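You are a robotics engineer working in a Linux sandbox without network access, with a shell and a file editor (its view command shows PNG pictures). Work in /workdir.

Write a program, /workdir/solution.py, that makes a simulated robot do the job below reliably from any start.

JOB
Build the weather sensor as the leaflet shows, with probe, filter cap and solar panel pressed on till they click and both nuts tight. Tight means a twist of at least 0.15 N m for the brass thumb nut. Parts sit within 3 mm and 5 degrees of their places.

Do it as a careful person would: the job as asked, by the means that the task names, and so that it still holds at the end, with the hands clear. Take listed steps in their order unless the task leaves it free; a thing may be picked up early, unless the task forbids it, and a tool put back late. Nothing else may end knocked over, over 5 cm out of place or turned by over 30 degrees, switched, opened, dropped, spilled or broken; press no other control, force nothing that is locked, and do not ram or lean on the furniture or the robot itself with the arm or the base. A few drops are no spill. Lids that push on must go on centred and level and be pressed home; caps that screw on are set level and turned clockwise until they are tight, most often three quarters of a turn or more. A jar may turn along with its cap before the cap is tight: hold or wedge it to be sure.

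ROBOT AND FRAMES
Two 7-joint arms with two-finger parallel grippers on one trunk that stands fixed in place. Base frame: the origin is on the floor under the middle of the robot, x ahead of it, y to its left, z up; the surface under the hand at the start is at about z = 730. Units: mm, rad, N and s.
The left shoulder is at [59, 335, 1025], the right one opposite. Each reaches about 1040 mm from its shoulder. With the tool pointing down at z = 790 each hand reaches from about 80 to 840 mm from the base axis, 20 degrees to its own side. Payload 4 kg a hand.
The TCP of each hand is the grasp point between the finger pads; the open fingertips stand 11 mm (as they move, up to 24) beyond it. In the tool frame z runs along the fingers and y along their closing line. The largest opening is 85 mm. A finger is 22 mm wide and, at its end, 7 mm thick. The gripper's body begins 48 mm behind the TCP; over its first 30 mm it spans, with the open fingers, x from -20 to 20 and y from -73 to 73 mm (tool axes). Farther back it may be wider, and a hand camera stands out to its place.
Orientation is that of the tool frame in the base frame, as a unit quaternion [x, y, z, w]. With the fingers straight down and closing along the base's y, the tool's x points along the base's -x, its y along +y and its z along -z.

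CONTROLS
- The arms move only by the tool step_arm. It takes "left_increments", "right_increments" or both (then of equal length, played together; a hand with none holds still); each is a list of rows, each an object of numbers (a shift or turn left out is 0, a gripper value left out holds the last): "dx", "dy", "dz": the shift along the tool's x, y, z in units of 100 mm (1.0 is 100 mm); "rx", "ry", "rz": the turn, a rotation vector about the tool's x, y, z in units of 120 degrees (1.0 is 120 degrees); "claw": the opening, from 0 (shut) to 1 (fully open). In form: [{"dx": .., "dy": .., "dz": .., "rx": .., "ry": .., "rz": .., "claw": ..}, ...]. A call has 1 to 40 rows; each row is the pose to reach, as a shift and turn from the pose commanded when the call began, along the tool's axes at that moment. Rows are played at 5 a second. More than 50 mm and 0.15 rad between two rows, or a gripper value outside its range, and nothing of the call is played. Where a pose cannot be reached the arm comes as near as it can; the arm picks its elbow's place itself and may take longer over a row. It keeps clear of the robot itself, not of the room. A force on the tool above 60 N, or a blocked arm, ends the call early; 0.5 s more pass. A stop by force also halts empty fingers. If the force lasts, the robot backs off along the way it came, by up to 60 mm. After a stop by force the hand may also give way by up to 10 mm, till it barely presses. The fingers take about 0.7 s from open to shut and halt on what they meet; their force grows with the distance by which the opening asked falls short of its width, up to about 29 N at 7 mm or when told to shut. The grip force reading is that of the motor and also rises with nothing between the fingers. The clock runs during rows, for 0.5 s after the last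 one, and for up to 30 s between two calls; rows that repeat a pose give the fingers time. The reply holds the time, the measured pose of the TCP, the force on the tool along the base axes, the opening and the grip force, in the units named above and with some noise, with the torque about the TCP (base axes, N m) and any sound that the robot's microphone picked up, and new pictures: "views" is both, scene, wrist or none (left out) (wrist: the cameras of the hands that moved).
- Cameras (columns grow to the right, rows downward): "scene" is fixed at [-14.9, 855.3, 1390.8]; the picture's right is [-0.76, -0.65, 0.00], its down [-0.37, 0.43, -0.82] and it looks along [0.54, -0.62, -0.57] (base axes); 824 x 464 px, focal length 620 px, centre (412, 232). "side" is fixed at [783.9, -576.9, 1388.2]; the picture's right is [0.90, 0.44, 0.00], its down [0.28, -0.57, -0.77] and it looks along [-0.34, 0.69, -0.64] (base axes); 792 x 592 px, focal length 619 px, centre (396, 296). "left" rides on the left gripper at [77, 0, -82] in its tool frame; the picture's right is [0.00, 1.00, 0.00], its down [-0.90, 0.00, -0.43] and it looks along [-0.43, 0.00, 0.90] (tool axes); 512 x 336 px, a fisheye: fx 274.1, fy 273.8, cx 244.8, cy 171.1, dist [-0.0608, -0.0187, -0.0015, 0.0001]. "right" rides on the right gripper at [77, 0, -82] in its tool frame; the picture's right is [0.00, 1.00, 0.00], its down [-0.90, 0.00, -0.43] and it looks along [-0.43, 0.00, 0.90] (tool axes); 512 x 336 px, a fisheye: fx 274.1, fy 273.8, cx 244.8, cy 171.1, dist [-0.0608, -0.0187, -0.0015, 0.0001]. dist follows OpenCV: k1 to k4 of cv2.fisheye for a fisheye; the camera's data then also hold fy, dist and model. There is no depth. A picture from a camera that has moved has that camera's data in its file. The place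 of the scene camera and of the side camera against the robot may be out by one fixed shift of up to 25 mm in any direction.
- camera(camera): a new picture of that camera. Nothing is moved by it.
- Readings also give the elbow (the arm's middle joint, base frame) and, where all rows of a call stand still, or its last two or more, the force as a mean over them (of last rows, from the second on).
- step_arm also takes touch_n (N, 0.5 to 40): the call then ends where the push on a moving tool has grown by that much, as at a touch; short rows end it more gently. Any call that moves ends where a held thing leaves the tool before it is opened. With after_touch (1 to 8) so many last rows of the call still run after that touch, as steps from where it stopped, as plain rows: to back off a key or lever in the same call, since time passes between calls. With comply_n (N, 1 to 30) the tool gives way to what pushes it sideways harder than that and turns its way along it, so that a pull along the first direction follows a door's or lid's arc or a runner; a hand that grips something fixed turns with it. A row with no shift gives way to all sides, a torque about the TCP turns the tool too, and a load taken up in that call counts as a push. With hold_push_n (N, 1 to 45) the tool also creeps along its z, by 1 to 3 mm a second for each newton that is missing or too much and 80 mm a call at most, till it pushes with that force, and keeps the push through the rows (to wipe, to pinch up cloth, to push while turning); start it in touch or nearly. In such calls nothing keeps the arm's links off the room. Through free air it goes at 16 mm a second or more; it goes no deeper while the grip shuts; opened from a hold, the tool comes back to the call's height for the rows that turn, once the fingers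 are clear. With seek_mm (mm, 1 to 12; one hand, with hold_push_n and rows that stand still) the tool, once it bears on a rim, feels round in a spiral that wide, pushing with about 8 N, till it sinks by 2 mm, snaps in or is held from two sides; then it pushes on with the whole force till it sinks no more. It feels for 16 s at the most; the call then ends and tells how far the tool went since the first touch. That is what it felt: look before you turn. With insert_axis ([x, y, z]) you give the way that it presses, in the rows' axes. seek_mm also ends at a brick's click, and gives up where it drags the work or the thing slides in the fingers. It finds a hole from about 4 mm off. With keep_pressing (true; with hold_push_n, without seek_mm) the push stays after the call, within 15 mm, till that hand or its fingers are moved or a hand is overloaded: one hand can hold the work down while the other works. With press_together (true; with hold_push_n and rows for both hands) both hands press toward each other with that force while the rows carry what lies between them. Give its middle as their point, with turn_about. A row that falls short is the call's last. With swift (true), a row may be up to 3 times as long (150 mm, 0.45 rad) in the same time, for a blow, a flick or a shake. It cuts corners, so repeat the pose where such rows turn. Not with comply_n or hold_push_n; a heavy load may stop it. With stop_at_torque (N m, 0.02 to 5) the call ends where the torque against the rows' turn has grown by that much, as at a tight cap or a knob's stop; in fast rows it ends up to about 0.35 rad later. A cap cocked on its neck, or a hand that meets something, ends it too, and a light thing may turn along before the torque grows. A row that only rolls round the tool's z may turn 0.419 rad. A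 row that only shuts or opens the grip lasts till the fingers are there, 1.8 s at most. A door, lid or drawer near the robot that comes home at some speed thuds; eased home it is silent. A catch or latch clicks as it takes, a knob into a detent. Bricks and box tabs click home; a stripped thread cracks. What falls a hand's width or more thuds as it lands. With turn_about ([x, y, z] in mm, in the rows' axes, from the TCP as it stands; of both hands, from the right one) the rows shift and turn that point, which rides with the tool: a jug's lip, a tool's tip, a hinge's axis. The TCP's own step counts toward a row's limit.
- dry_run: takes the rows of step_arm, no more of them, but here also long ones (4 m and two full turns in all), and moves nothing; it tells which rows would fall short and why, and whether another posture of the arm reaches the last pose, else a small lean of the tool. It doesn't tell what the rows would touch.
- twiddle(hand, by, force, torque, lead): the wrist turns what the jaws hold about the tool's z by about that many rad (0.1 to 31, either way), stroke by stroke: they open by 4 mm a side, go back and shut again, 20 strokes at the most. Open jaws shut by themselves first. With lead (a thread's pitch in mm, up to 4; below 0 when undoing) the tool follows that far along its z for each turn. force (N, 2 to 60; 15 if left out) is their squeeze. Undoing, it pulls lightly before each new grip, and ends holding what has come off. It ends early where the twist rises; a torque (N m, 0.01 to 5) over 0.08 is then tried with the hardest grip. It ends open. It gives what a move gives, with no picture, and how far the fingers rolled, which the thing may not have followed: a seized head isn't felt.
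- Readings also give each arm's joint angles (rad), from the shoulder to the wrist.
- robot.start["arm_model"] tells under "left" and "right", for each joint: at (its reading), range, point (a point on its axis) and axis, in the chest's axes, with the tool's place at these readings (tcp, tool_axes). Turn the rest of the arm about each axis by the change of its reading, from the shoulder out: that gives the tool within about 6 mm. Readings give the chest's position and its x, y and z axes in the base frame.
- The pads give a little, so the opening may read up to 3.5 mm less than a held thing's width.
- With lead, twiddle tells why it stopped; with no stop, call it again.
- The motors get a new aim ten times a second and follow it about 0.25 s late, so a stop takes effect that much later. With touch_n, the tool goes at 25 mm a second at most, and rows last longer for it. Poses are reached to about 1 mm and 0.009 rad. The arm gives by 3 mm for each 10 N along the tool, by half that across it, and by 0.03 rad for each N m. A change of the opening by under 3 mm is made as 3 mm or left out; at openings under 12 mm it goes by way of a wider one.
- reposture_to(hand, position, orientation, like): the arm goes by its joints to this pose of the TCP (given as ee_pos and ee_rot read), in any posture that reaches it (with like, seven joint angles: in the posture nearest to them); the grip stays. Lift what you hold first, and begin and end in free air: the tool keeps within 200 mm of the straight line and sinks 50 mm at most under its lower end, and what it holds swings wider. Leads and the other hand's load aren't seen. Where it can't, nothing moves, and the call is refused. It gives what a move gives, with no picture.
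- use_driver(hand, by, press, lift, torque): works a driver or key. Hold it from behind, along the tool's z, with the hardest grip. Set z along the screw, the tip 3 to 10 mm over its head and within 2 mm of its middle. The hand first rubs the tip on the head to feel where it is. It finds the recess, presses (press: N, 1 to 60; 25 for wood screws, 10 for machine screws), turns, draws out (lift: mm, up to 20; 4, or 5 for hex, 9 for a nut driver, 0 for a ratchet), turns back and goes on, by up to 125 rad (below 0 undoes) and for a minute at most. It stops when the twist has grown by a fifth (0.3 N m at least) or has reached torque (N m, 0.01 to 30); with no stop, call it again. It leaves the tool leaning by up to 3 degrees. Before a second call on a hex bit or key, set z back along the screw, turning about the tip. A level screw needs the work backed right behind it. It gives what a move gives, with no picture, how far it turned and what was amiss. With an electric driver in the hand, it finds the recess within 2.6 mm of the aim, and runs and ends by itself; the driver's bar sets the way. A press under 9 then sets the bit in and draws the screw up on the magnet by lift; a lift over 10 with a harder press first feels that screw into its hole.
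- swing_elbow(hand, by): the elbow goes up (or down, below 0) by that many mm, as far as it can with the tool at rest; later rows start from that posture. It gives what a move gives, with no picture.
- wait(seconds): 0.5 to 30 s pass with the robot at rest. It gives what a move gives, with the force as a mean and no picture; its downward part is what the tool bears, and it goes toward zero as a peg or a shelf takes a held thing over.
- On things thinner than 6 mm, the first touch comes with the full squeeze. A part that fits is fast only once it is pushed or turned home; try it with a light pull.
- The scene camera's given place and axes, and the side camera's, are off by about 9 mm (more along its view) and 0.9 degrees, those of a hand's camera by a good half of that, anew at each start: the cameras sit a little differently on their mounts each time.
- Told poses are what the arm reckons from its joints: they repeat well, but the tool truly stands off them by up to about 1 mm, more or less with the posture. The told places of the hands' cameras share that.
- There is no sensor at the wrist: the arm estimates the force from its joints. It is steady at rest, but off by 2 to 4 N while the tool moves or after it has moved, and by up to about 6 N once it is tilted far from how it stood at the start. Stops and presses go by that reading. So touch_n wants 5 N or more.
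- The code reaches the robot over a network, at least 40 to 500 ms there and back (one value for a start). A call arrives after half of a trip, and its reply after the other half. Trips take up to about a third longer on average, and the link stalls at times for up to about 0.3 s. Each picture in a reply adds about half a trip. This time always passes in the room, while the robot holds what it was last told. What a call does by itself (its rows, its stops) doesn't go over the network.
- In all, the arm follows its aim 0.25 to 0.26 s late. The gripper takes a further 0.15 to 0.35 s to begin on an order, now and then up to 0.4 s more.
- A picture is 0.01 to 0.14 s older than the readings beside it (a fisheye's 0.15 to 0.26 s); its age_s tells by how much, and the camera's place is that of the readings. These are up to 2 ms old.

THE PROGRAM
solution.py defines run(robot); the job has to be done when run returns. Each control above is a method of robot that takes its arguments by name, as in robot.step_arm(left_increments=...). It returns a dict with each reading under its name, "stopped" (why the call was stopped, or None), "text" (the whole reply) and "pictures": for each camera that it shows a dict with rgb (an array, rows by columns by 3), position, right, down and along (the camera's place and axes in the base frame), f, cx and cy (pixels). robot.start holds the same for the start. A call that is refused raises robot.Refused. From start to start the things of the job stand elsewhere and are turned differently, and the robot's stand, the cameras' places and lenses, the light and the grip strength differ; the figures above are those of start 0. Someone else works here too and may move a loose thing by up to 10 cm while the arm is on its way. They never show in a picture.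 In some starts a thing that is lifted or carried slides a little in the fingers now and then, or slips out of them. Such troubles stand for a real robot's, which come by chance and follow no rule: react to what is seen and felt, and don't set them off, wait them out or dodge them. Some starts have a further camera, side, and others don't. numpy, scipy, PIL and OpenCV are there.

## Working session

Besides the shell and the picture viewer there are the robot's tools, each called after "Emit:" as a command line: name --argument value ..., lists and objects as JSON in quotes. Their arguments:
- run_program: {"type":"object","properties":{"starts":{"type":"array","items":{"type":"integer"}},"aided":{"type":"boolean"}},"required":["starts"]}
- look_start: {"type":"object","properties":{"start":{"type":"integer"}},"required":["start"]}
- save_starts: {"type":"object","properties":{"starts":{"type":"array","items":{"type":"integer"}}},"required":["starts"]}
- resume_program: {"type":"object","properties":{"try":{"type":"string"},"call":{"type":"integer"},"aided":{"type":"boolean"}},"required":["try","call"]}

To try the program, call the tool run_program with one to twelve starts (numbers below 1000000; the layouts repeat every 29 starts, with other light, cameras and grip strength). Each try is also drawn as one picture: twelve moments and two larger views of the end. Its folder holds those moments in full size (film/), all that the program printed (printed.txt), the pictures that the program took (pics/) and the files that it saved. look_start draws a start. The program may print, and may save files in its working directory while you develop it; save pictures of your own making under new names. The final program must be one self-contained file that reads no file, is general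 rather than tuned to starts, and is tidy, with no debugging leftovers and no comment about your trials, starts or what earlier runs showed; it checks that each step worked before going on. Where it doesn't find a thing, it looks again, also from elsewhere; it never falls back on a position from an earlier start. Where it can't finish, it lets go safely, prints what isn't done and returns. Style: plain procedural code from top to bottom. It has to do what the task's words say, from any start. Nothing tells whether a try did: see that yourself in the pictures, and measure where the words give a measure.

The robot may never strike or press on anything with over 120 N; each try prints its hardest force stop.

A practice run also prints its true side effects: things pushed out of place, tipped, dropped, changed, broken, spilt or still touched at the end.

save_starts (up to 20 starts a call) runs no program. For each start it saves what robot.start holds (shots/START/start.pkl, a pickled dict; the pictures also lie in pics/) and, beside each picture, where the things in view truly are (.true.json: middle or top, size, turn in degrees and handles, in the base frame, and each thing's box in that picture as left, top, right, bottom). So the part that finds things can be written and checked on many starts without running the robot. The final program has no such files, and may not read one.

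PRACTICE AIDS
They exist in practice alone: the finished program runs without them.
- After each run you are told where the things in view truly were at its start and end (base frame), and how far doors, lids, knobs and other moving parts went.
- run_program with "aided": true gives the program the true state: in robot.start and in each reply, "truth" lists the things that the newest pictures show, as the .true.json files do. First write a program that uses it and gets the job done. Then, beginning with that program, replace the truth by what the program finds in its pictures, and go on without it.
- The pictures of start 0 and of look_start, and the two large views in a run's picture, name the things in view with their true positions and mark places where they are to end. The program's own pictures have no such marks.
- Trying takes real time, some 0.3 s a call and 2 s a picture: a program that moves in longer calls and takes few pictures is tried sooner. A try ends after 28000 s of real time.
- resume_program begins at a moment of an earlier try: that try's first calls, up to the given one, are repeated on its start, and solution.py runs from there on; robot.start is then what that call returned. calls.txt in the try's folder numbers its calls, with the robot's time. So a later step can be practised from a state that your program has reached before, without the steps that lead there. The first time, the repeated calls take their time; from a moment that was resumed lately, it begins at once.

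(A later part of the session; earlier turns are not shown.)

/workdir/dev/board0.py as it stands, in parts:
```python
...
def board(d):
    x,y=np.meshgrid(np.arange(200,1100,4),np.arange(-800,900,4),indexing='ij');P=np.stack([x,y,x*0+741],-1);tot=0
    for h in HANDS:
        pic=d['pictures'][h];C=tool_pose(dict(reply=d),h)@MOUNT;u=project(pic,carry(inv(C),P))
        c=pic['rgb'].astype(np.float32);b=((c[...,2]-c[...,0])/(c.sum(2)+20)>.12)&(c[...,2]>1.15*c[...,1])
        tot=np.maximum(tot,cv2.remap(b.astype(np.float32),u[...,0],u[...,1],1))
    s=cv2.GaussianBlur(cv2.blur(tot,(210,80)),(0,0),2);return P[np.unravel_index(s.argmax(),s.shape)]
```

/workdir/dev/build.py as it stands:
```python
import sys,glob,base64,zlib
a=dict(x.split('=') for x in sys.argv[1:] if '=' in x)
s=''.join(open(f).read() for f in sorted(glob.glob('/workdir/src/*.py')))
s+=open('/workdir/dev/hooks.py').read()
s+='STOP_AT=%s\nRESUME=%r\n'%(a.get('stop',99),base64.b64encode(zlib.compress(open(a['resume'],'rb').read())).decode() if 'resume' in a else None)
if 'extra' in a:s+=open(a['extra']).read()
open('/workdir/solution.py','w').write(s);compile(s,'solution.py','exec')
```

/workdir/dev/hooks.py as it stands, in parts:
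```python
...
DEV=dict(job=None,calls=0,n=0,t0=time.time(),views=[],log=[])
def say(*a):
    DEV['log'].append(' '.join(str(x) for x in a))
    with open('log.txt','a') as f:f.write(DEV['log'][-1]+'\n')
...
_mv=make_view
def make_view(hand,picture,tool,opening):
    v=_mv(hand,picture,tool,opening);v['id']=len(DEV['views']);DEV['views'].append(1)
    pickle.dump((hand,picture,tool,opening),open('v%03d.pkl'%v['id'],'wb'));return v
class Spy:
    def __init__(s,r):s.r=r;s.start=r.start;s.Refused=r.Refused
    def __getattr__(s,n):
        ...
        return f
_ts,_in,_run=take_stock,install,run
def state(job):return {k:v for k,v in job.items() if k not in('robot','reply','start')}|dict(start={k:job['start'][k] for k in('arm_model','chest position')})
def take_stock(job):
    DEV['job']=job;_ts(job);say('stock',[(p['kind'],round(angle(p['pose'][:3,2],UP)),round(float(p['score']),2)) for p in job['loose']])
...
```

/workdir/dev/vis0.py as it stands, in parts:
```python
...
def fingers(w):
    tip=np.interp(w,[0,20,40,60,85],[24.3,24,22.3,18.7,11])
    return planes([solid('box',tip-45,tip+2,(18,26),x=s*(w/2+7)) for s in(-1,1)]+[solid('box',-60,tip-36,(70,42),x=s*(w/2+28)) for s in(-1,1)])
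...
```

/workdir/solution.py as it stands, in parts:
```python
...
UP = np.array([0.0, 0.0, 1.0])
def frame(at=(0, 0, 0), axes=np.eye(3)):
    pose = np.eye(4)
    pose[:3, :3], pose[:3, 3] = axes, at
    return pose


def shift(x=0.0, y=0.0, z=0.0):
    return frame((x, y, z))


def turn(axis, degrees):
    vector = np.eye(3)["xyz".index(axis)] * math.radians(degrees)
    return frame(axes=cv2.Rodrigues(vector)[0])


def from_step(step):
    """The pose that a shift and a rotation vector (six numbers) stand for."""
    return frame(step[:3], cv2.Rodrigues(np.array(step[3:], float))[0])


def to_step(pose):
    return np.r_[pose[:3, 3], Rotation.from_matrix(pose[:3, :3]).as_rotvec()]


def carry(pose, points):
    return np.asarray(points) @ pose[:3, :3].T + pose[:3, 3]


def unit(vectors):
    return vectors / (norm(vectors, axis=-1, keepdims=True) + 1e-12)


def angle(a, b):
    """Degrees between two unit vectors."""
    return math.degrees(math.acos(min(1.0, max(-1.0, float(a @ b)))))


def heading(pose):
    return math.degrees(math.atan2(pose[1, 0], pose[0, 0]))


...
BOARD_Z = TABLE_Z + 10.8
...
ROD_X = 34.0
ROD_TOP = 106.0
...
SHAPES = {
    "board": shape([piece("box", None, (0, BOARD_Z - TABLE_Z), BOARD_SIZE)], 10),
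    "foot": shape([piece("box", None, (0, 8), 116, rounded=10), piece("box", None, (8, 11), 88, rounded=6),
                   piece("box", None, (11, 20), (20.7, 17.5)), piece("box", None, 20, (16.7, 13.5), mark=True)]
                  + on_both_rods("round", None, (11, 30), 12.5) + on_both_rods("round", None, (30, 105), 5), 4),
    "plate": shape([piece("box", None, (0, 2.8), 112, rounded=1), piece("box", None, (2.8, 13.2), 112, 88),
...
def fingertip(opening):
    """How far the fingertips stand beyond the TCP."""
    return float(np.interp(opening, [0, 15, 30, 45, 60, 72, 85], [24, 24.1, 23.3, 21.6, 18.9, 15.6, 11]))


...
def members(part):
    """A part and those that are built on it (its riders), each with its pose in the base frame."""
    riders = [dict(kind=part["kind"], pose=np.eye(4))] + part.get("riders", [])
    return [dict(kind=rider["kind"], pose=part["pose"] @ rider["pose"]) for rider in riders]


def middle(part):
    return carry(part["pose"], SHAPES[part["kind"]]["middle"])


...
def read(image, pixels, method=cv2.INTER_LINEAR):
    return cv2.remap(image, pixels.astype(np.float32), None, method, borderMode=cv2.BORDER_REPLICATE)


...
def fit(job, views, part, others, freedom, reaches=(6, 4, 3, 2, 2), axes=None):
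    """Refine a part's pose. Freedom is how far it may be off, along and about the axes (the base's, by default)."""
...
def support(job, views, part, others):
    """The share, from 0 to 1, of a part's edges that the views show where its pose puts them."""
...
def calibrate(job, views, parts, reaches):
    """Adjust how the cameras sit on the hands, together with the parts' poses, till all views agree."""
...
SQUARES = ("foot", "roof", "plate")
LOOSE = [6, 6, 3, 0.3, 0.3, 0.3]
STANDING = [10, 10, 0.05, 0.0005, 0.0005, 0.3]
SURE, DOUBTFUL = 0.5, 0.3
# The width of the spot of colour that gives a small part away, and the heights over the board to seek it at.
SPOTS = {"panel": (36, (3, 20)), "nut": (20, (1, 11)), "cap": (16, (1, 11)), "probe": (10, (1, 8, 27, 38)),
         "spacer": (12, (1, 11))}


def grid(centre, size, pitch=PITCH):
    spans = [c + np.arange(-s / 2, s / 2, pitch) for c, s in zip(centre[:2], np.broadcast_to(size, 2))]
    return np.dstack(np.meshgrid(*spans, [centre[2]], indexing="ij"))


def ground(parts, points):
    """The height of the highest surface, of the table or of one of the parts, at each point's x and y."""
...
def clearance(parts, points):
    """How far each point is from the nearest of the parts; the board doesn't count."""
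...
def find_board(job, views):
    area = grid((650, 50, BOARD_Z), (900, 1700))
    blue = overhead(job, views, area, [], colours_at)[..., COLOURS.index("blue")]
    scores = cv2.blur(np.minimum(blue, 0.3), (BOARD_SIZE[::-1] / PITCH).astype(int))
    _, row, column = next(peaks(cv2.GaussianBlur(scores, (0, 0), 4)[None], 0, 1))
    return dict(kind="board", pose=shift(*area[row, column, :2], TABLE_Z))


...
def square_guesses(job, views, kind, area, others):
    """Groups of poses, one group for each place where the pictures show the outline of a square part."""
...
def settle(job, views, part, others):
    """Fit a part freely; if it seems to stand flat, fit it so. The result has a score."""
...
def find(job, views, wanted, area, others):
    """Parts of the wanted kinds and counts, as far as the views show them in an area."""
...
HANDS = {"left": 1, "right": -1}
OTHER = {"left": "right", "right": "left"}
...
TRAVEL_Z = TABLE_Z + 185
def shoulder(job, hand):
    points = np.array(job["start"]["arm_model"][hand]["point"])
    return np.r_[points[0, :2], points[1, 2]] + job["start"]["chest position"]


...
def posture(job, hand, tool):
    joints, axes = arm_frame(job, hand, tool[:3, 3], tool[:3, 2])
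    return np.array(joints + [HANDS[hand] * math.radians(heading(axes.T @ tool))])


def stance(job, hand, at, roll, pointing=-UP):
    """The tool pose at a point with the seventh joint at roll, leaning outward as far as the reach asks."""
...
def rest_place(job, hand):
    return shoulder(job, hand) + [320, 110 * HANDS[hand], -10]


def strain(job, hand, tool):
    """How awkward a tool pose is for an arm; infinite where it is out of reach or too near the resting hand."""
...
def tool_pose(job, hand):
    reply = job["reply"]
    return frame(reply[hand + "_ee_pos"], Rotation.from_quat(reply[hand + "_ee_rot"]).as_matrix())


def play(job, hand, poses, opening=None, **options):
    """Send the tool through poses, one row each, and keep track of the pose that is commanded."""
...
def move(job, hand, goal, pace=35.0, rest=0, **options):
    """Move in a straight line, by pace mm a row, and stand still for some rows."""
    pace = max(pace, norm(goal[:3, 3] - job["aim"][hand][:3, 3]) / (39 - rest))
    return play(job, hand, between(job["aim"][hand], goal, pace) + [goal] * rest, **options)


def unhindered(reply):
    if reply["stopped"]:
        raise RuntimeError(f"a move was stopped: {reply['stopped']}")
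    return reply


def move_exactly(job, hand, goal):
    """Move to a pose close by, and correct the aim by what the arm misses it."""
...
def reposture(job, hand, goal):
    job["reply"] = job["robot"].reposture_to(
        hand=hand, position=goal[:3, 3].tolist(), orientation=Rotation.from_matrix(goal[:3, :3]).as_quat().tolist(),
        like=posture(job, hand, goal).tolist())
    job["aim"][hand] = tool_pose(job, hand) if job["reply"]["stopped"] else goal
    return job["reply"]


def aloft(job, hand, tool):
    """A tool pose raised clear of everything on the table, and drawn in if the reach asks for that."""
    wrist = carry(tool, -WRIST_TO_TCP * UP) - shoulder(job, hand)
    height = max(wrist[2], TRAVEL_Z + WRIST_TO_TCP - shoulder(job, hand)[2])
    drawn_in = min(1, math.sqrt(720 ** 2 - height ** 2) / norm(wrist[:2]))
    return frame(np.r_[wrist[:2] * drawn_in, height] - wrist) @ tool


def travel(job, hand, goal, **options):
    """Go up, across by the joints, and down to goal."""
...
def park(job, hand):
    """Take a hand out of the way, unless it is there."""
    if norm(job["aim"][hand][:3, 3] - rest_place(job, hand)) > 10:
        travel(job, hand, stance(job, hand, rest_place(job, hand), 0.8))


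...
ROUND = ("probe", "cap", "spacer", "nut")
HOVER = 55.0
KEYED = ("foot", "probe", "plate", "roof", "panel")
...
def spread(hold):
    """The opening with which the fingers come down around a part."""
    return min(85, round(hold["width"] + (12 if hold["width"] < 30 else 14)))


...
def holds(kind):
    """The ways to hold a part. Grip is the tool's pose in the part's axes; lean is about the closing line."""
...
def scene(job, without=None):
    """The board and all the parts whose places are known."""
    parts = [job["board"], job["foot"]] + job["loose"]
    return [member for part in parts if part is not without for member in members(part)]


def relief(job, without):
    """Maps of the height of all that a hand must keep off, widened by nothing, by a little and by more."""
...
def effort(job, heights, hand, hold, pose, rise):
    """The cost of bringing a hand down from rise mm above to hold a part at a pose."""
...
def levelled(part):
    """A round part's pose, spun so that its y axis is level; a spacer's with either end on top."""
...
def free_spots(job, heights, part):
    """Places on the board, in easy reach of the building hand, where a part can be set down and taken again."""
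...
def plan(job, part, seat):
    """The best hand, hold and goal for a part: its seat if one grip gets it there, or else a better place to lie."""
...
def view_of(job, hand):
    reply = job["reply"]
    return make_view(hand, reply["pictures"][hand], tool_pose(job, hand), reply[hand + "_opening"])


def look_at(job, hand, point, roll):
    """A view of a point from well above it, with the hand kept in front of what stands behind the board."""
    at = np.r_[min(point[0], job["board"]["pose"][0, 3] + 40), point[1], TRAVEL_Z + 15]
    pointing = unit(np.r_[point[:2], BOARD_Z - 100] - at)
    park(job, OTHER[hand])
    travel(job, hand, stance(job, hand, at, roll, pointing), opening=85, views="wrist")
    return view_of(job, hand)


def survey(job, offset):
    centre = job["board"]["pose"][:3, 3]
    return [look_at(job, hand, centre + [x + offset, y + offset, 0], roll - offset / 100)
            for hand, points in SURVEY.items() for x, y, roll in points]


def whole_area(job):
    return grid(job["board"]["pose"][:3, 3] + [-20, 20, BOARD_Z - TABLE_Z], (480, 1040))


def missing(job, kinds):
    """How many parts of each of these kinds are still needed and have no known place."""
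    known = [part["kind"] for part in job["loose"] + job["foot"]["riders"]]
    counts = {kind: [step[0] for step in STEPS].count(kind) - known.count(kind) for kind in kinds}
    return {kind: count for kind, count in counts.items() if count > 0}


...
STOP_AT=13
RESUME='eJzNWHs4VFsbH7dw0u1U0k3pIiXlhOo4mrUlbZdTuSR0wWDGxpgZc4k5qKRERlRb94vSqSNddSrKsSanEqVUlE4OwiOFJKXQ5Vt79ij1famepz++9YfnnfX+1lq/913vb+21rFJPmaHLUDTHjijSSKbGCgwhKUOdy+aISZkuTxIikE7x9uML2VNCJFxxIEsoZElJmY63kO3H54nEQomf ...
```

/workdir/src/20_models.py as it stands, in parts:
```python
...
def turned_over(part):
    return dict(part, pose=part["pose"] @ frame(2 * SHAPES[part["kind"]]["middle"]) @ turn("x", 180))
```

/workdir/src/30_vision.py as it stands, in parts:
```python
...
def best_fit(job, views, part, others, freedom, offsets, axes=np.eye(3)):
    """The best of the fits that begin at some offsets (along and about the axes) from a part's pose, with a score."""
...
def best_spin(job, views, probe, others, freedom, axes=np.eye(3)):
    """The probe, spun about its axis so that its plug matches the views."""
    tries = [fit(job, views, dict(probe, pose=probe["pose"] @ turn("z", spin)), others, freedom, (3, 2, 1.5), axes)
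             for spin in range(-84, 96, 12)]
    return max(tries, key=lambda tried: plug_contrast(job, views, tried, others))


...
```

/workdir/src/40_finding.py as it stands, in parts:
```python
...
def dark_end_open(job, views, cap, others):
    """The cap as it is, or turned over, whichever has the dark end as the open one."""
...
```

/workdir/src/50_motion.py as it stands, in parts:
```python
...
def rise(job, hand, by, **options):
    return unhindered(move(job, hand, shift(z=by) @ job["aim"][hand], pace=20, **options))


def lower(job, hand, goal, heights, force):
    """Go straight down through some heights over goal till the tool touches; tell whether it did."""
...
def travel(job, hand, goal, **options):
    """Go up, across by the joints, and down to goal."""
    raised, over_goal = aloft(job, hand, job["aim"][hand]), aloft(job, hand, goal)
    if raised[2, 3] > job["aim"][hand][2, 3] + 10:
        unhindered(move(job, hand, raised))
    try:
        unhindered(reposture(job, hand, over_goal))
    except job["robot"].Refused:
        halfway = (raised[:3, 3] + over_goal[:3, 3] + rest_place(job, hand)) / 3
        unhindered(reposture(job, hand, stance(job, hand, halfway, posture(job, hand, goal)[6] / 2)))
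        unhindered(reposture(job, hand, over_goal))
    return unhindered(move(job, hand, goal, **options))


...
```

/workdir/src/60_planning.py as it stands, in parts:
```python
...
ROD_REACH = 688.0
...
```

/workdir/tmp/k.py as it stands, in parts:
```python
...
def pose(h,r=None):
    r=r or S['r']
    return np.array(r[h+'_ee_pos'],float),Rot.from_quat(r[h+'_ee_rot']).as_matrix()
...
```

View /workdir/tmp/a.png

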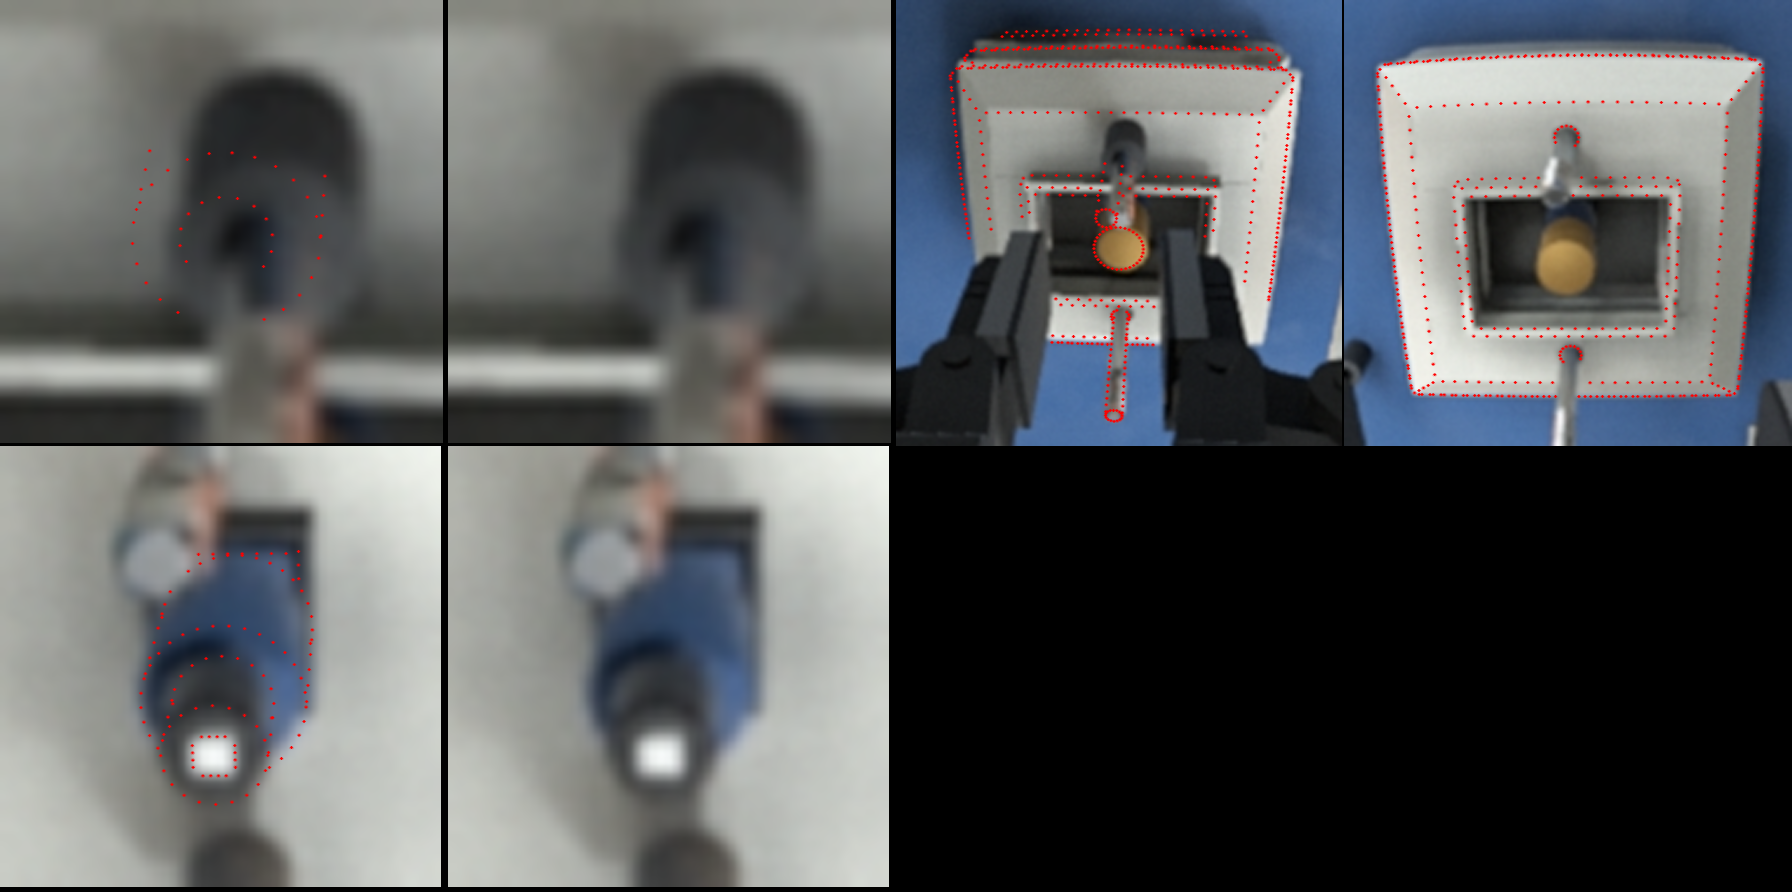

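```bash
cd /workdir && cat > dev/ed.py <<'E'
def sub(p,a,b):
    s=open(p).read();assert s.count(a)==1,(p,a,s.count(a));open(p,'w').write(s.replace(a,b))
def between(p,a,b,new):
    s=open(p).read();i=s.index(a);j=s.index(b,i) if b else len(s);open(p,'w').write(s[:i]+new+s[j:])
import glob
G,M,V,F,MO,P,L,H,B=[(glob.glob('/workdir/src/%d0_*'%i) or [None])[0] for i in range(1,10)]
E
git mv 2>/dev/null; mv src/80_building.py src/90_building.py; cat > src/80_handling.py <<'E'
# ---------------------------------------------------------------- taking and setting down


def forget(job, part):
    job["loose"] = [other for other in job["loose"] if other is not part]


def lose(job, part):
    """Give up a part's place, and keep in mind where to look for it."""
    forget(job, part)
    job["lost"][part["kind"]] = middle(part)


def same_place(kind, a, b):
    off, centre = inv(a) @ b, SHAPES[kind]["middle"]
    turned = abs(heading(off)) if kind in KEYED and a[2, 2] > 0.9 else 0
    return norm(carry(off, centre) - centre) < 2.5 and angle(off[:3, 2], UP) < 8 and turned < 8


def refit(job, views, part):
    """A part that was found from afar, fitted to close views of it."""
    kind, others = part["kind"], scene(job, part)
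    standing = abs(part["pose"][2, 2]) > 0.9999
    seen = best_fit(job, views, part, others, STANDING if standing else LOOSE, NEARBY[:5])
    if standing and kind == "nut" and len(views) > 1:
        seen = max(seen, best_fit(job, views, turned_over(seen), others, STANDING, NEARBY[:5]), key=lambda p: p["score"])
    if not standing or (seen["score"] < 0.45 and len(views) > 1):
        seen = settle(job, views, seen, others)
    if kind == "cap":
        seen = dark_end_open(job, views, seen, others)
    if kind == "probe":
        seen = best_spin(job, views, seen, others, STANDING if seen["pose"][2, 2] > 0.9999 else LOOSE)
    return dict(seen, score=support(job, views[-1:], seen, others))


def inspect(job, part, way):
    """Hover over a part and fit it anew. Tell whether it lies as the way of taking it assumes."""
    hand, kind, views = way["hand"], part["kind"], part.get("views", [])[-2:]
    park(job, OTHER[hand])
    hover = shift(z=HOVER) @ way["pose"] @ way["hold"]["grip"]
    if not views and (part["pose"][2, 2] < 0.9999 or kind in ("probe", "nut")):
        roll = posture(job, hand, hover)[6]
        views.append(look_at(job, hand, middle(part), roll - math.copysign(1.5, roll)))
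    travel(job, hand, hover, opening=spread(way["hold"]), rest=2, views="wrist")
    views.append(view_of(job, hand))
    seen = refit(job, views, part)
    note('inspect',kind,views,[seen],scene(job,part),'%.2f'%seen["score"],delta(part["pose"],seen["pose"]))
    if seen["score"] < FAINT.get(kind, 0.35):
        lose(job, part)
        raise RuntimeError(f"the {kind} is not where it was")
    as_assumed = same_place(kind, part["pose"], seen["pose"])
    way["pose"] = seen["pose"] @ inv(part["pose"]) @ way["pose"]
    if kind in ROUND and abs(seen["pose"][2, 2]) < 0.995:
        way["pose"] = min(levelled(seen), key=lambda pose: norm(pose - way["pose"]))
    part.update(seen, views=views)
    return as_assumed


def grasp(job, part, way):
    """Take hold of the part below the hand, and lift it."""
    hand, hold, grip = way["hand"], way["hold"], way["pose"] @ way["hold"]["grip"]
    lose(job, part)
    unhindered(move(job, hand, shift(z=HOVER - 8) @ grip))
    if lower(job, hand, grip, np.linspace(HOVER - 13, 0, 10), 9) and job["aim"][hand][2, 3] > grip[2, 3] + 3:
        raise RuntimeError(f"the fingers met something on the way to the {part['kind']}")
    tool = tool_pose(job, hand)
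    opening = play(job, hand, [job["aim"][hand]] * 2, opening=0)[hand + "_opening"]
    note('grasp',opening,delta(grip,tool))
    if not hold["width"] - 4 < opening < hold["width"] + 2:
        raise RuntimeError(f"the fingers shut to {opening:.0f} mm on the {part['kind']}")
    off = to_step(inv(tool) @ grip) * [1, 0, 1, 0, 1, 0]
    job["held"] = dict(kind=part["kind"], hand=hand, hold=dict(hold, grip=hold["grip"] @ inv(from_step(off))))
    del job["lost"][part["kind"]]
    rise(job, hand, 6 if part["kind"] == "foot" else HOVER)


def load(job):
    """The held part, where it is now."""
    held = job["held"]
    return dict(kind=held["kind"], pose=tool_pose(job, held["hand"]) @ inv(held["hold"]["grip"]))


def release(job):
    """Let go; the part counts as lost until its place is confirmed."""
    held = job["held"]
    lose(job, load(job))
    job["held"] = None
    play(job, held["hand"], [job["aim"][held["hand"]]] * 2, opening=spread(held["hold"]))


def set_down(job, goal):
    hand, kind, tool = job["held"]["hand"], job["held"]["kind"], goal @ job["held"]["hold"]["grip"]
    if kind == "foot":
        move(job, hand, shift(z=6) @ tool, pace=4, touch_n=8)
        touched = lower(job, hand, job["aim"][hand], np.arange(-1.5, -10, -1.5), 5)
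    else:
        travel(job, hand, shift(z=25) @ tool, rest=1)
        touched = lower(job, hand, tool, [20, 15, 11, 8, *np.arange(6, -4, -1.5)], 6)
    note('set down',touched,delta(tool,tool_pose(job,hand)))
    release(job)
    rise(job, hand, 50)
    if kind != "foot":
        del job["lost"][kind]
        job["loose"].append(dict(kind=kind, pose=goal))


def recover(job):
    """After a mishap: set down what is still held, and get both hands clear."""
    held = job["held"]
    if held:
        job["reply"] = job["robot"].wait(seconds=1)
        if job["reply"][held["hand"] + "_opening"] < 2:
            lose(job, load(job))
            job["held"] = None
        else:
            way = plan(job, load(job), None, dict(held, pose=load(job)["pose"]))
            spot = free_spots(job, relief(job, None), load(job))[0]
            straight_down = stance(job, held["hand"], (*spot, BOARD_Z + 28), 0.0) @ inv(held["hold"]["grip"])
            set_down(job, way["goal"] if way else straight_down)
    for hand in HANDS:
        if job["aim"][hand][2, 3] < TRAVEL_Z - 10:
            if job["reply"][hand + "_grip_force"] > 5:
                play(job, hand, [job["aim"][hand]] * 2, opening=job["reply"][hand + "_opening"] + 9)
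            move(job, hand, aloft(job, hand, job["aim"][hand]), pace=15)


E
cat > src/90_building.py <<'E'
# ---------------------------------------------------------------- building

DECK = 13.2
# Each step of the leaflet: the part, and its seat in the foot's axes.
STEPS = [("probe", shift(z=11)), ("cap", shift(z=43.5))]
for deck in (32.5, 53, 73.5):
    STEPS += [("plate", shift(z=deck - DECK)), ("spacer", shift(-ROD_X, 0, deck)), ("spacer", shift(ROD_X, 0, deck))]
STEPS += [("roof", shift(z=94 - DECK)), ("nut", shift(-ROD_X, 0, 94)), ("nut", shift(ROD_X, 0, 94)),
          ("panel", shift(z=94))]
# How far above its seat a pressed part begins to enter, and a nut meets the thread.
PRESSED = {"probe": 9, "cap": 11.5, "panel": 12}
THREAD = 6.0
# Where a part may have slid to between the fingers, in the tool's axes.
SLIDES = [shift(x, 0, z) @ turn("y", tilt) for x in (0, -3, 3) for z in (0, 4, 8, 12) for tilt in (0, -7, 7)]


def entry_height(kind, seat):
    return PRESSED.get(kind, ROD_TOP - seat[2, 3] - (DECK - 2.5 if kind in SQUARES else 0))


def check_grip(job, view):
    """Measure how the held part sits between the fingers."""
    held, part, axes = job["held"], load(job), view["tool"][:3, :3]
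    kind, others = held["kind"], scene(job)
    spin = 0.1 if kind == "probe" else 0.005
    seen = best_fit(job, [view], part, others, [2, 0.5, 0.1, 0.003, 0.005, spin], NEARBY[:1], axes)
    if kind == "probe" and not held.get("checked"):
        seen = best_spin(job, [view], part, others, [2, 0.5, 0.1, 0.003, 0.005, spin], axes)
        seen["score"] = support(job, [view], seen, others)
    if seen["score"] < 0.55:
        slid = best_fit(job, [view], seen, others, [3, 0.5, 2, 0.003, 0.03, spin], SLIDES, axes)
        seen = slid if slid["score"] > 1.25 * seen["score"] + 0.03 else seen
    note('grip',[view],[seen],[],'%.2f'%seen["score"],delta(frame(middle(part),axes),seen["pose"]@inv(part["pose"])@frame(middle(part),axes)))
    if seen["score"] > FAINT.get(kind, 0.3):
        held.update(hold=dict(held["hold"], grip=inv(seen["pose"]) @ view["tool"]), checked=True)
    if not held.get("checked") or angle(held["hold"]["grip"][:3, 2], -UP) > 6:
        raise RuntimeError(f"the {kind} sits askew between the fingers")


def aim_at_seat(job, seat, wary):
    """Bring the held part just over its seat, and return the tool's pose with the part seated."""
    held = job["held"]
    hand, kind, entry = held["hand"], held["kind"], entry_height(held["kind"], seat)
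    clear = max(ROD_TOP - seat[2, 3], entry) + 14

    def over_seat(height):
        return shift(z=height) @ job["foot"]["pose"] @ seat @ held["hold"]["grip"]

    # From aside, the probe shows against the white foot, and a plate leaves the foot in sight.
    aside = shift(60, 20) if kind == "probe" else shift(-70 if kind in SQUARES and wary else 0)
    travel(job, hand, over_seat(clear) @ aside, rest=2, views="wrist")
    check_grip(job, view_of(job, hand))
    if kind not in SQUARES or wary:
        check_foot(job, dict(view_of(job, hand), load=load(job)))
    if kind == "probe":
        if effort(job, relief(job, None), hand, held["hold"], job["foot"]["pose"] @ seat, clear) == math.inf:
            raise RuntimeError("the probe is turned between the fingers")
    if kind in ("probe", "cap") or wary:
        unhindered(move(job, hand, over_seat(clear)))
        unhindered(move(job, hand, over_seat(entry + 6), pace=5, touch_n=9, rest=2, views="wrist"))
        check_grip(job, view_of(job, hand))
        if kind not in SQUARES:
            check_foot(job, dict(view_of(job, hand), load=load(job)))
    move_exactly(job, hand, over_seat(entry + 4))
    return job["aim"][hand] @ inv(tool_pose(job, hand)) @ over_seat(0)


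def insert(job, seated, entry):
    """Lower the held part to its seat, feeling for the hole and pressing where it must. Tell whether it went on."""
    hand, kind = job["held"]["hand"], job["held"]["kind"]
    rest = THREAD if kind == "nut" else 0

    def height():
        return tool_pose(job, hand)[2, 3] - seated[2, 3]

    heights = [entry + 2.5]
    while heights[-1] > rest - 7:
        heights.append(heights[-1] - (4.5 if rest + 7 < heights[-1] < entry - 4 else 1.5))
    job["clicked"] = False
    touched = lower(job, hand, seated, heights, 6)
    note('down',touched,round(height(),1),'of',round(entry,1))
    if touched and kind in PRESSED:
        play(job, hand, [job["aim"][hand]] * 12, hold_push_n=12 if job["clicked"] else 20, comply_n=3)
        note('pressed',round(height(),1))
        if not job["clicked"]:
            play(job, hand, [job["aim"][hand]] * 12, hold_push_n=28, seek_mm=3)
            note('sought',round(height(),1))
        return job["clicked"] or height() < entry - 5
    if touched and height() > max(rest + 3, entry - 8):
        play(job, hand, [job["aim"][hand]] * 15, hold_push_n=6, seek_mm=3)
        note('sought',round(height(),1))
    return touched and height() < rest + (3 if kind == "nut" else 7)


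def on_seat(job, views, kind, seat):
    """A part as the views show it on its seat or on the way down to it; None where they don't."""
    part = dict(kind=kind, pose=job["foot"]["pose"] @ seat)
    heights = [shift(z=z) for z in np.arange(0, entry_height(kind, seat), 3)]
    for offsets in (heights[:3], heights):
        seen = best_fit(job, views, part, scene(job), [0.6, 0.6, 3, 0.01, 0.01, 0.02], offsets)
        seen["height"] = (middle(seen) - middle(part))[2]
        note('on seat',views,[seen],scene(job),'%.2f'%seen["score"],delta(part["pose"],seen["pose"]))
        if seen["score"] > FAINT.get(kind, 0.35) and seen["height"] > -3:
            return seen
    return None


def confirm(job, views, kind, seat):
    """Tell whether the views show the part in its place; if so, it counts as built on from here."""
    seen = on_seat(job, views, kind, seat)
    if seen is None:
        return False
    del job["lost"][kind]
    if seen["height"] > PRESSED.get(kind, 3 + THREAD * (kind == "nut")):
        job["loose"].append(seen)
        return False
    job["foot"]["riders"].append(dict(kind=kind, pose=seat @ shift(z=seen["height"] * (kind == "nut"))))
    return True


def put_on(job, seat):
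    """Put the held part on its seat, let go, and tell whether it is there."""
    hand, kind = job["held"]["hand"], job["held"]["kind"]
    for attempt in range(3):
        if insert(job, aim_at_seat(job, seat, attempt + job["mishaps"] > 0), entry_height(kind, seat)):
            break
    else:
        raise RuntimeError(f"the {kind} does not go on")
    release(job)
    rise(job, hand, max(50, ROD_TOP - seat[2, 3] + 10), rest=2, views="wrist")
    view = view_of(job, hand)
    check_foot(job, view, dict(kind=kind, pose=seat))
    return confirm(job, [view], kind, seat)


def tighten(job):
    """Run the last nut down, stroke by stroke, till the twist rises twice. The push keeps the foot from turning."""
    hand, nut, grip = job["builder"], job["foot"]["riders"][-1], holds("nut")[0]["grip"]
    middles = [job["foot"]["pose"] @ frame(nut["pose"][:3, 3]) @ turn("z", yaw) @ grip for yaw in (90, -90)]
    yaw, roll = min(((heading(tool), HANDS[hand] * posture(job, hand, tool)[6]) for tool in middles),
                    key=lambda pair: abs(pair[1]))
    # The open fingers clear the roof's socket only about a quarter turn before and after the middle of a stroke.
    first, last = np.degrees(np.clip([roll - 1.95, roll + 1.95], -2.8, 2.8) - roll)
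    turns = [turn("z", degrees) for degrees in np.linspace(0, last - first, 15)]

    def on_nut(pose):
        return frame(pose[:3, 3] + grip[:3, 3]) @ turn("z", yaw - first) @ turn("x", 180)

    travel(job, hand, shift(z=12) @ on_nut(job["foot"]["pose"] @ nut["pose"]), opening=32, rest=2, views="wrist")
    stops = 0
    for _ in range(20):
        guess = dict(kind="nut", pose=job["foot"]["pose"] @ nut["pose"])
        seen = best_fit(job, [view_of(job, hand)], guess, [], [1.5, 1.5, 0.7, 0.002, 0.002, 0.002], NEARBY[:5])
        note('nut',[view_of(job, hand)],[seen],[],'%.2f'%seen["score"],(seen["pose"]-guess["pose"])[:3,3].round(1),'h %.1f'%(seen["pose"][2,3]-BOARD_Z-94))
        if seen["score"] < 0.3:
            job["lost"]["foot"] = middle(job["foot"])
            raise RuntimeError("the nut is not under the hand")
        job["foot"]["pose"] = shift(*(middle(seen) - middle(guess))[:2]) @ job["foot"]["pose"]
        nut["pose"][2, 3] = seen["pose"][2, 3] - job["foot"]["pose"][2, 3]
        unhindered(move(job, hand, on_nut(seen["pose"]), pace=5, touch_n=9))
        if play(job, hand, [job["aim"][hand]], opening=0)[hand + "_opening"] < 19:
            raise RuntimeError("the fingers missed the nut")
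        start = job["aim"][hand]
        reply = play(job, hand, [start] + [start @ step for step in turns], hold_push_n=11, stop_at_torque=0.27)
        swept = (heading(inv(start) @ tool_pose(job, hand)) + 45) % 360 - 45
        nut["pose"][2, 3] -= swept / 360
        tight = "torque" in (reply["stopped"] or "") and nut["pose"][2, 3] < STEPS[-1][1][2, 3] + 2
        stops = (stops * (swept < 35) + 1) * tight
        note('stroke','%.0f'%swept,stops,reply[hand+'_force'],reply[hand+'_wrist_torque'][2])
        eased, goal = tool_pose(job, hand), shift(z=11) @ on_nut(seen["pose"])
        back = [goal @ step for step in turns[:max(1, round(swept / (last - first) * 14) + 1)]][::-1]
        rows = [eased] * 3 + [shift(z=11) @ eased] * 2 + back + [goal]
        unhindered(play(job, hand, rows, opening=32, views="wrist", swift=True))
        job["aim"][hand] = tool_pose(job, hand)
        if stops == 2:
            rise(job, hand, 45, rest=2, views="wrist")
            check_foot(job, view_of(job, hand))
            return True
    raise LookupError("the twist on a nut does not rise")


def push_home(job):
    """Press on the last part with the shut fingertips, and tell whether it clicked or is at its seat."""
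    hand, rider = job["builder"], job["foot"]["riders"][-1]
    top = job["foot"]["pose"] @ rider["pose"] @ frame(2 * SHAPES[rider["kind"]]["middle"] + fingertip(0) * UP)
    tool = min((top @ turn(axis, 180) for axis in "xy"), key=lambda pose: strain(job, hand, pose))
    travel(job, hand, shift(z=20) @ tool, opening=0, rest=4)
    lower(job, hand, tool, np.arange(18, -5, -2), 6)
    play(job, hand, [job["aim"][hand]] * 12, hold_push_n=32)
    height = tool_pose(job, hand)[2, 3] - tool[2, 3]
    note('pushed',round(height,1),job["clicked"])
    rise(job, hand, 60)
    if not job["clicked"] and abs(height) > 1.5:
        raise RuntimeError(f"the {rider['kind']} does not click home")
    return True


def place_foot(job):
    """Find the foot again if it is lost, and draw it in if a rod is out of reach. Tell whether all is well."""
    if "foot" in job["lost"]:
        find_foot_again(job)
    foot = job["foot"]
    rods = carry(foot["pose"], [(-ROD_X, 0, 0), (ROD_X, 0, 0)])
    if foot["riders"] or norm((rods - shoulder(job, job["builder"]))[:, :2], axis=1).max() < ROD_REACH + 3:
        return True
    fetch(job, [foot], None)
    return False


def fetch(job, parts, seat):
    """Move one of some parts to its seat or nearer; failing that, a part in its way. Tell whether one is seated."""
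    neighbours = [other for other in job["loose"]
                  if 1 < norm(middle(other) - middle(parts[0])) < SHAPES[other["kind"]]["radius"] + 100]
    neighbours.sort(key=lambda other: clearance([other], middle(parts[0])[None])[0])
    for part, goal in [(part, seat) for part in parts] + [(other, None) for other in neighbours if job["mishaps"] > 1]:
        way = plan(job, part, None if goal is None else job["foot"]["pose"] @ goal)
        if way:
            break
    else:
        lose(job, parts[0])
        raise RuntimeError(f"there is no way to take the {parts[0]['kind']}")
    note('PLAN',part["kind"],middle(part).round(),'tilt %.0f'%angle(part["pose"][:3,2],UP),way["hand"],way["purpose"],'lean',way["hold"]["lean"],'cost %.1f'%way["cost"])
    if not inspect(job, part, way):
        return False
    grasp(job, part, way)
    if way["purpose"] == "seat":
        return put_on(job, inv(job["foot"]["pose"]) @ way["goal"])
    set_down(job, way["goal"])
    return False


def bring(job, kind, seat):
    """Do the next thing that it takes to get a part of a kind on its seat, and tell whether it is there."""
    if not place_foot(job):
        return False
    for lost, around in list(job["lost"].items()):
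        views = []
        if norm((around - middle(job["foot"]))[:2]) < 130:
            views = foot_views(job, (-0.7, 0.9))
            check_foot(job, views[-1], dict(kind=kind, pose=seat))
            if lost == kind and confirm(job, views, kind, seat):
                return True
        if lost in job["lost"]:
            job["loose"] += search(job, lost, around, views)
            del job["lost"][lost]
    parts = [part for part in job["loose"] if part["kind"] == kind]
    if not parts:
        search_everywhere(job)
        return False
    parts.sort(key=lambda part: norm(middle(part) - middle(job["foot"])) - 300 * ("views" in part))
    return fetch(job, parts, seat)


def persist(job, action, *args):
    """Repeat an action till it tells that it is done, getting the hands clear after each mishap."""
    job["mishaps"], troubled = 0, False
    for _ in range(30):
        try:
            if troubled:
                recover(job)
            troubled = False
            if action(job, *args):
                return
        except (RuntimeError, job["robot"].Refused) as mishap:
            print(f"Trying again: {mishap}.")
            job["mishaps"], troubled = job["mishaps"] + 1, True
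            if job["mishaps"] > 8:
                break
    raise LookupError("too much went wrong")


def install(job, kind, seat):
    persist(job, bring, kind, seat)
    if kind in PRESSED and not job["clicked"]:
        persist(job, push_home)
    if kind == "nut":
        persist(job, tighten)
    job["clicked"] = False


def run(robot):
    job = dict(robot=robot, start=robot.start, reply=robot.start, aim={}, mount={}, loose=[], lost={}, held=None,
               surveys=0, mishaps=0, clicked=False)
    for hand in HANDS:
        lens = robot.start["pictures"][hand]
        left, _, right = np.linalg.svd(np.c_[lens["right"], lens["down"], lens["along"]])
        job["aim"][hand] = tool_pose(job, hand)
        job["mount"][hand] = inv(job["aim"][hand]) @ frame(lens["position"], left @ right)
    steps = list(STEPS)
    try:
        persist(job, take_stock)
        while steps:
            install(job, *steps[0])
            steps.pop(0)
        print("The weather sensor is built.")
    except LookupError as reason:
        print(f"Stopped, as {reason}. Not done: {', '.join(kind for kind, _ in steps)}.")
    try:
        recover(job)
        for hand in HANDS:
            park(job, hand)
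    except (RuntimeError, robot.Refused) as mishap:
        print(f"The hands are not clear: {mishap}.")
E
python - <<'E'
exec(open('dev/ed.py').read())
sub(F,'SURE, DOUBTFUL = 0.5, 0.3\n','''SURE, DOUBTFUL = 0.5, 0.3
# Parts with faint edges count as seen with less support than the others.
FAINT = {"probe": 0.22, "panel": 0.22}
NEARBY = [shift(x, y) @ turn("z", yaw) for yaw in (0, -3, 3) for x, y in ((0, 0), (-3, -3), (-3, 3), (3, -3), (3, 3))]
''')
between(L,'def look_at(','def survey(','''def look_at(job, hand, point, roll, aside=0):
    """A view of a point from well above it, with the hand kept in front of what stands behind the board."""
    at = np.r_[min(point[0], job["board"]["pose"][0, 3] + 40), point[1] + aside, TRAVEL_Z + 15]
    pointing = unit(np.r_[point[:2], BOARD_Z - 100] - at)
    park(job, OTHER[hand])
    travel(job, hand, stance(job, hand, at, roll, pointing), opening=85, views="wrist")
    return view_of(job, hand)


''')
between(L,'def take_stock(',None,'''def foot_views(job, rolls):
    hand = job["builder"] = min(HANDS, key=lambda hand: norm(shoulder(job, hand) - middle(job["foot"])))
    park(job, OTHER[hand])
    above, views = np.r_[middle(job["foot"])[:2], BOARD_Z + (165 if job["lost"] else 140)], []
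    for roll in rolls:
        travel(job, hand, stance(job, hand, above, roll), opening=85, rest=1, views="wrist")
        views.append(view_of(job, hand))
    return views


def check_foot(job, view, newest=None):
    """Follow small moves of the foot. Newest is a part that may have been built on since the last look."""
    foot, others, tries = job["foot"], scene(job, job["foot"]), []
    for offsets, more in itertools.product((NEARBY[:1], NEARBY[1:]), ([newest], []) if newest else ([],)):
        guess = dict(foot, riders=foot["riders"] + more)
        tries.append(best_fit(job, [view], guess, others, [3, 3, 0.05, 0.0005, 0.0005, 0.05], offsets))
        if tries[-1]["score"] > 0.58:
            break
    seen = max(tries, key=lambda tried: tried["score"])
    note('foot',[view],[seen],others,'%.2f'%seen["score"],len(tries),delta(foot["pose"],seen["pose"]))
    if seen["score"] < 0.33:
        job["lost"]["foot"] = middle(foot)
        raise RuntimeError("the foot is not where it was")
    foot["pose"] = seen["pose"]


def take_stock(job):
    """Find the board, the foot and the parts, and learn from them how the cameras sit on the hands."""
    job["board"] = find_board(job, [view_of(dict(reply=job["start"]), hand) for hand in HANDS])
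    for hand in HANDS:
        unhindered(reposture(job, hand, stance(job, hand, rest_place(job, hand), 2.3)))
    views, squares = [], []
    for offset in (0, 40, -20):
        views += survey(job, offset)
        job["board"] = find_board(job, views)
        calibrate(job, views, [job["board"]], (14, 14, 10, 8, 6, 4, 3, 2))
        squares = find(job, views, dict(foot=1, roof=1, plate=3), whole_area(job), [])
        if len(squares) > 2 and squares[0]["kind"] == "foot":
            break
    else:
        raise LookupError("the foot was not found")
    calibrate(job, views, squares, (8, 6, 6, 4, 4, 3, 3, 2, 2, 2))
    job["foot"] = dict(squares[0], riders=[])
    close = foot_views(job, (-1.4, 0.1, 1.7))
    if min(best_fit(job, [view], job["foot"], [], LOOSE, NEARBY[:5])["score"] for view in close) < 0.33:
        raise RuntimeError("the foot is not where it was")
    calibrate(job, views + 2 * close, [job["foot"]] + squares[1:], (5, 4, 3, 3, 2, 2, 2))
    job["board"] = fit(job, views, job["board"], squares, STANDING)
    job["loose"] = find(job, views + close, missing(job, ("roof", "plate", *SPOTS)), whole_area(job), scene(job))
    return True


def search(job, kind, around, views):
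    """Look for a part near where it was last, on the table and on the sensor. The list has it, or is empty."""
    hand = min(HANDS, key=lambda hand: norm(shoulder(job, hand) - around))
    others, found = scene(job), []
    areas = [grid(np.r_[around[:2], BOARD_Z], 440 if kind in SQUARES else 340)]
    if views:
        deck = ground(others, carry(job["foot"]["pose"], (0, 38, 0)))
        areas.append(grid(np.r_[middle(job["foot"])[:2], deck], 260 if kind in SQUARES else 140))
    for looks, least in ((((0.2, -50), (1.7, 50)), SURE), (((-1.3, 0), (2.4, -30)), DOUBTFUL)):
        views = views + [look_at(job, hand, around, roll, aside) for roll, aside in looks]
        found = [part for area in areas for part in find(job, views, {kind: 1}, area, others) if part["score"] > least]
        note('search',kind,views,found,others,[(middle(p).round(),round(angle(p['pose'][:3,2],UP)),round(p['score'],2)) for p in found],'.')
        if found:
            break
    return sorted(found, key=lambda part: -part["score"])[:1]


def find_foot_again(job):
    """Look for the foot near where it was, by the outline of the topmost plate on it if there is one."""
    foot = job["foot"]
    top = [part for part in members(foot) if part["kind"] in SQUARES][-1]
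    around, views = np.r_[job["lost"]["foot"][:2], top["pose"][2, 3]], []
    for looks in (((0.2, -50), (1.7, 50)), ((-1.3, 0), (2.4, -30))):
        views += [look_at(job, job["builder"], around, roll, aside) for roll, aside in looks]
        guesses = [dict(foot, pose=pose @ turn("z", yaw) @ inv(top["pose"]) @ foot["pose"]) for yaw in (0, 180)
                   for poses in square_guesses(job, views, top["kind"], grid(around, 440), []) for pose in poses]
        seen = max((best_fit(job, views, fit(job, views, guess, [], STANDING), [], STANDING, NEARBY[:1])
                    for guess in [foot] + guesses), key=lambda part: part["score"])
        note('foot again',views,[seen],[],'%.2f'%seen["score"],delta(foot["pose"],seen["pose"]))
        if seen["score"] > 0.42:
            foot["pose"] = seen["pose"]
            del job["lost"]["foot"]
            check_foot(job, foot_views(job, (0.1,))[0])
            return
    raise RuntimeError("the foot was not found again")


def search_everywhere(job):
    job["surveys"] += 1
    if job["surveys"] > 5:
        raise LookupError("a part was not found")
    views = survey(job, (-20, 40, 15)[job["surveys"] % 3])
    job["loose"] = []
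    job["loose"] = find(job, views, missing(job, ("roof", "plate", *SPOTS)), whole_area(job), scene(job))
    note('survey',stock(job))


''')
sub(MO,'''    try:
        unhindered(reposture(job, hand, over_goal))
''','''    try:
        if norm(to_step(inv(raised) @ over_goal) * np.repeat([1, 100], 3)) > 5:
            unhindered(reposture(job, hand, over_goal))
''')
p='dev/hooks.py'
between(p,"_ts,_in,_run=",None,'''def delta(a,b):return ' '.join('%.1f'%x for x in to_step(inv(a)@b)*[1,1,1,57.3,57.3,57.3]).replace('-0.0','0').replace('0.0','0')
def stock(job):return ' '.join('%s:%.0f:%.2f'%(p['kind'],angle(p['pose'][:3,2],UP),p['score']) for p in job['loose'])
_print=print
def print(*a):_print(*a);say('PRINT',*a)
_ts,_in,_run=take_stock,install,run
def state(job):
    d={k:v for k,v in job.items() if k not in('robot','reply','start')}
    d['loose']=[{k:v for k,v in p.items() if k!='views'} for p in d['loose']];d['foot']={k:v for k,v in d['foot'].items() if k!='views'}
    return d|dict(start={k:job['start'][k] for k in('arm_model','chest position')})
def take_stock(job):
    DEV['job']=job
    if RESUME:
        DEV['calls'],old=pickle.loads(zlib.decompress(base64.b64decode(RESUME)));job.update(old);return True
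    r=_ts(job);say('stock',stock(job));return r
def install(job,kind,seat):
    k=DEV['step']=DEV.get('step',-1)+1
    if k<len(job['foot']['riders']):return
    if k>=STOP_AT:raise SystemExit
    pickle.dump((DEV['calls'],state(job)),open('job%02d.pkl'%k,'wb'))
    say('STEP',k,kind,'call',DEV['calls'],'t',job['reply']['time'],'real %.0f'%(time.time()-DEV['t0']));return _in(job,kind,seat)
def run(robot):
    try:_run(Spy(robot))
    except SystemExit:pass
    except Exception:say(traceback.format_exc()[-900:]);_print('CRASH')
    say('END riders',len(DEV['job']['foot']['riders']),'t',DEV['job']['reply']['time'],'real %.0f'%(time.time()-DEV['t0']));_print(DEV['log'][-1])
''')
sub(p,"""    v=_mv(hand,picture,tool,opening);v['id']=len(DEV['views']);DEV['views'].append(1)
""","""    v=_mv(hand,picture,tool,opening)
    if DEV.get('last') is picture:v['id']=len(DEV['views'])-1;return v
    DEV['last']=picture;v['id']=len(DEV['views']);DEV['views'].append(1)
""")
E
cat >> dev/off.py <<'E'
def note(*a):pass
def delta(a,b):return ' '.join('%.1f'%x for x in to_step(inv(a)@b)*[1,1,1,57.3,57.3,57.3])
def stock(job):return ''
E
cat > dev/t24.py <<'E'
exec(open('/workdir/dev/off.py').read())
c,job=pickle.load(open('runs/008_start4/job12.pkl','rb'))
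top=job['foot']['pose']@job['foot']['riders'][-1]['pose']
yaw=0 if abs(heading(job['foot']['riders'][-1]['pose']))<90 else 180
job['foot']['pose']=shift(*top[:2,3],BOARD_Z)@turn('z',heading(top)+yaw)
job['foot']['riders']=[dict(kind=k,pose=p) for k,p in STEPS[:12]]
pickle.dump((c,job),open('tmp/job12.pkl','wb'))
E
python dev/t24.py; python dev/build.py resume=tmp/job12.pkl; python -m pyflakes solution.py 2>&1 | head
```

```text
python3.13: No module named pyflakes
```

```bash
cd /workdir && python - <<'E'
exec(open('dev/ed.py').read())
sub(L,'BOARD_Z + (165 if job["lost"] else 140)]','BOARD_Z + 150]')
sub(B,'rows = [eased] * 3 + [shift(z=11) @ eased] * 2 + back + [goal]','rows = [job["aim"][hand]] + [shift(z=11) @ eased] * 2 + back + [goal]')
s=open(B).read().replace('opening=32','opening=30');open(B,'w').write(s)
E
cat > dev/lint.py <<'E'
import ast,builtins,sys
src=open('/workdir/solution.py').read();t=ast.parse(src)
names={n.id for n in ast.walk(t) if isinstance(n,ast.Name) and isinstance(n.ctx,ast.Store)}
top=set(dir(builtins))
for n in t.body:
    if isinstance(n,(ast.FunctionDef,ast.ClassDef)):top.add(n.name)
    elif isinstance(n,(ast.Import,ast.ImportFrom)):top|={(a.asname or a.name) for a in n.names}
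    else:top|={m.id for m in ast.walk(n) if isinstance(m,ast.Name) and isinstance(m.ctx,ast.Store)}
used={n.id for n in ast.walk(t) if isinstance(n,ast.Name) and isinstance(n.ctx,ast.Load)}
for f in t.body:
    if isinstance(f,ast.FunctionDef):
        loc={m.id for m in ast.walk(f) if isinstance(m,ast.Name) and isinstance(m.ctx,ast.Store)}|{m.arg for m in ast.walk(f) if isinstance(m,ast.arg)}|{m.name for m in ast.walk(f) if isinstance(m,(ast.FunctionDef,ast.ExceptHandler)) and m is not f}
        ld={m.id for m in ast.walk(f) if isinstance(m,ast.Name) and isinstance(m.ctx,ast.Load)}
        fn={n.name for n in t.body if isinstance(n,ast.FunctionDef)}
        for x in ld-loc-top:print('undefined',f.name,x)
        for x in loc-ld-{'_',None}:print('unused',f.name,x)
        for x in loc&fn:print('shadows',f.name,x)
print('unused top',top-used-set(dir(builtins))-{'run'})
E
python dev/build.py resume=tmp/job12.pkl; python dev/lint.py
```

```text
shadows piece shape
shadows shape middle
shadows in_sight spread
shadows effort rise
unused top set()
```

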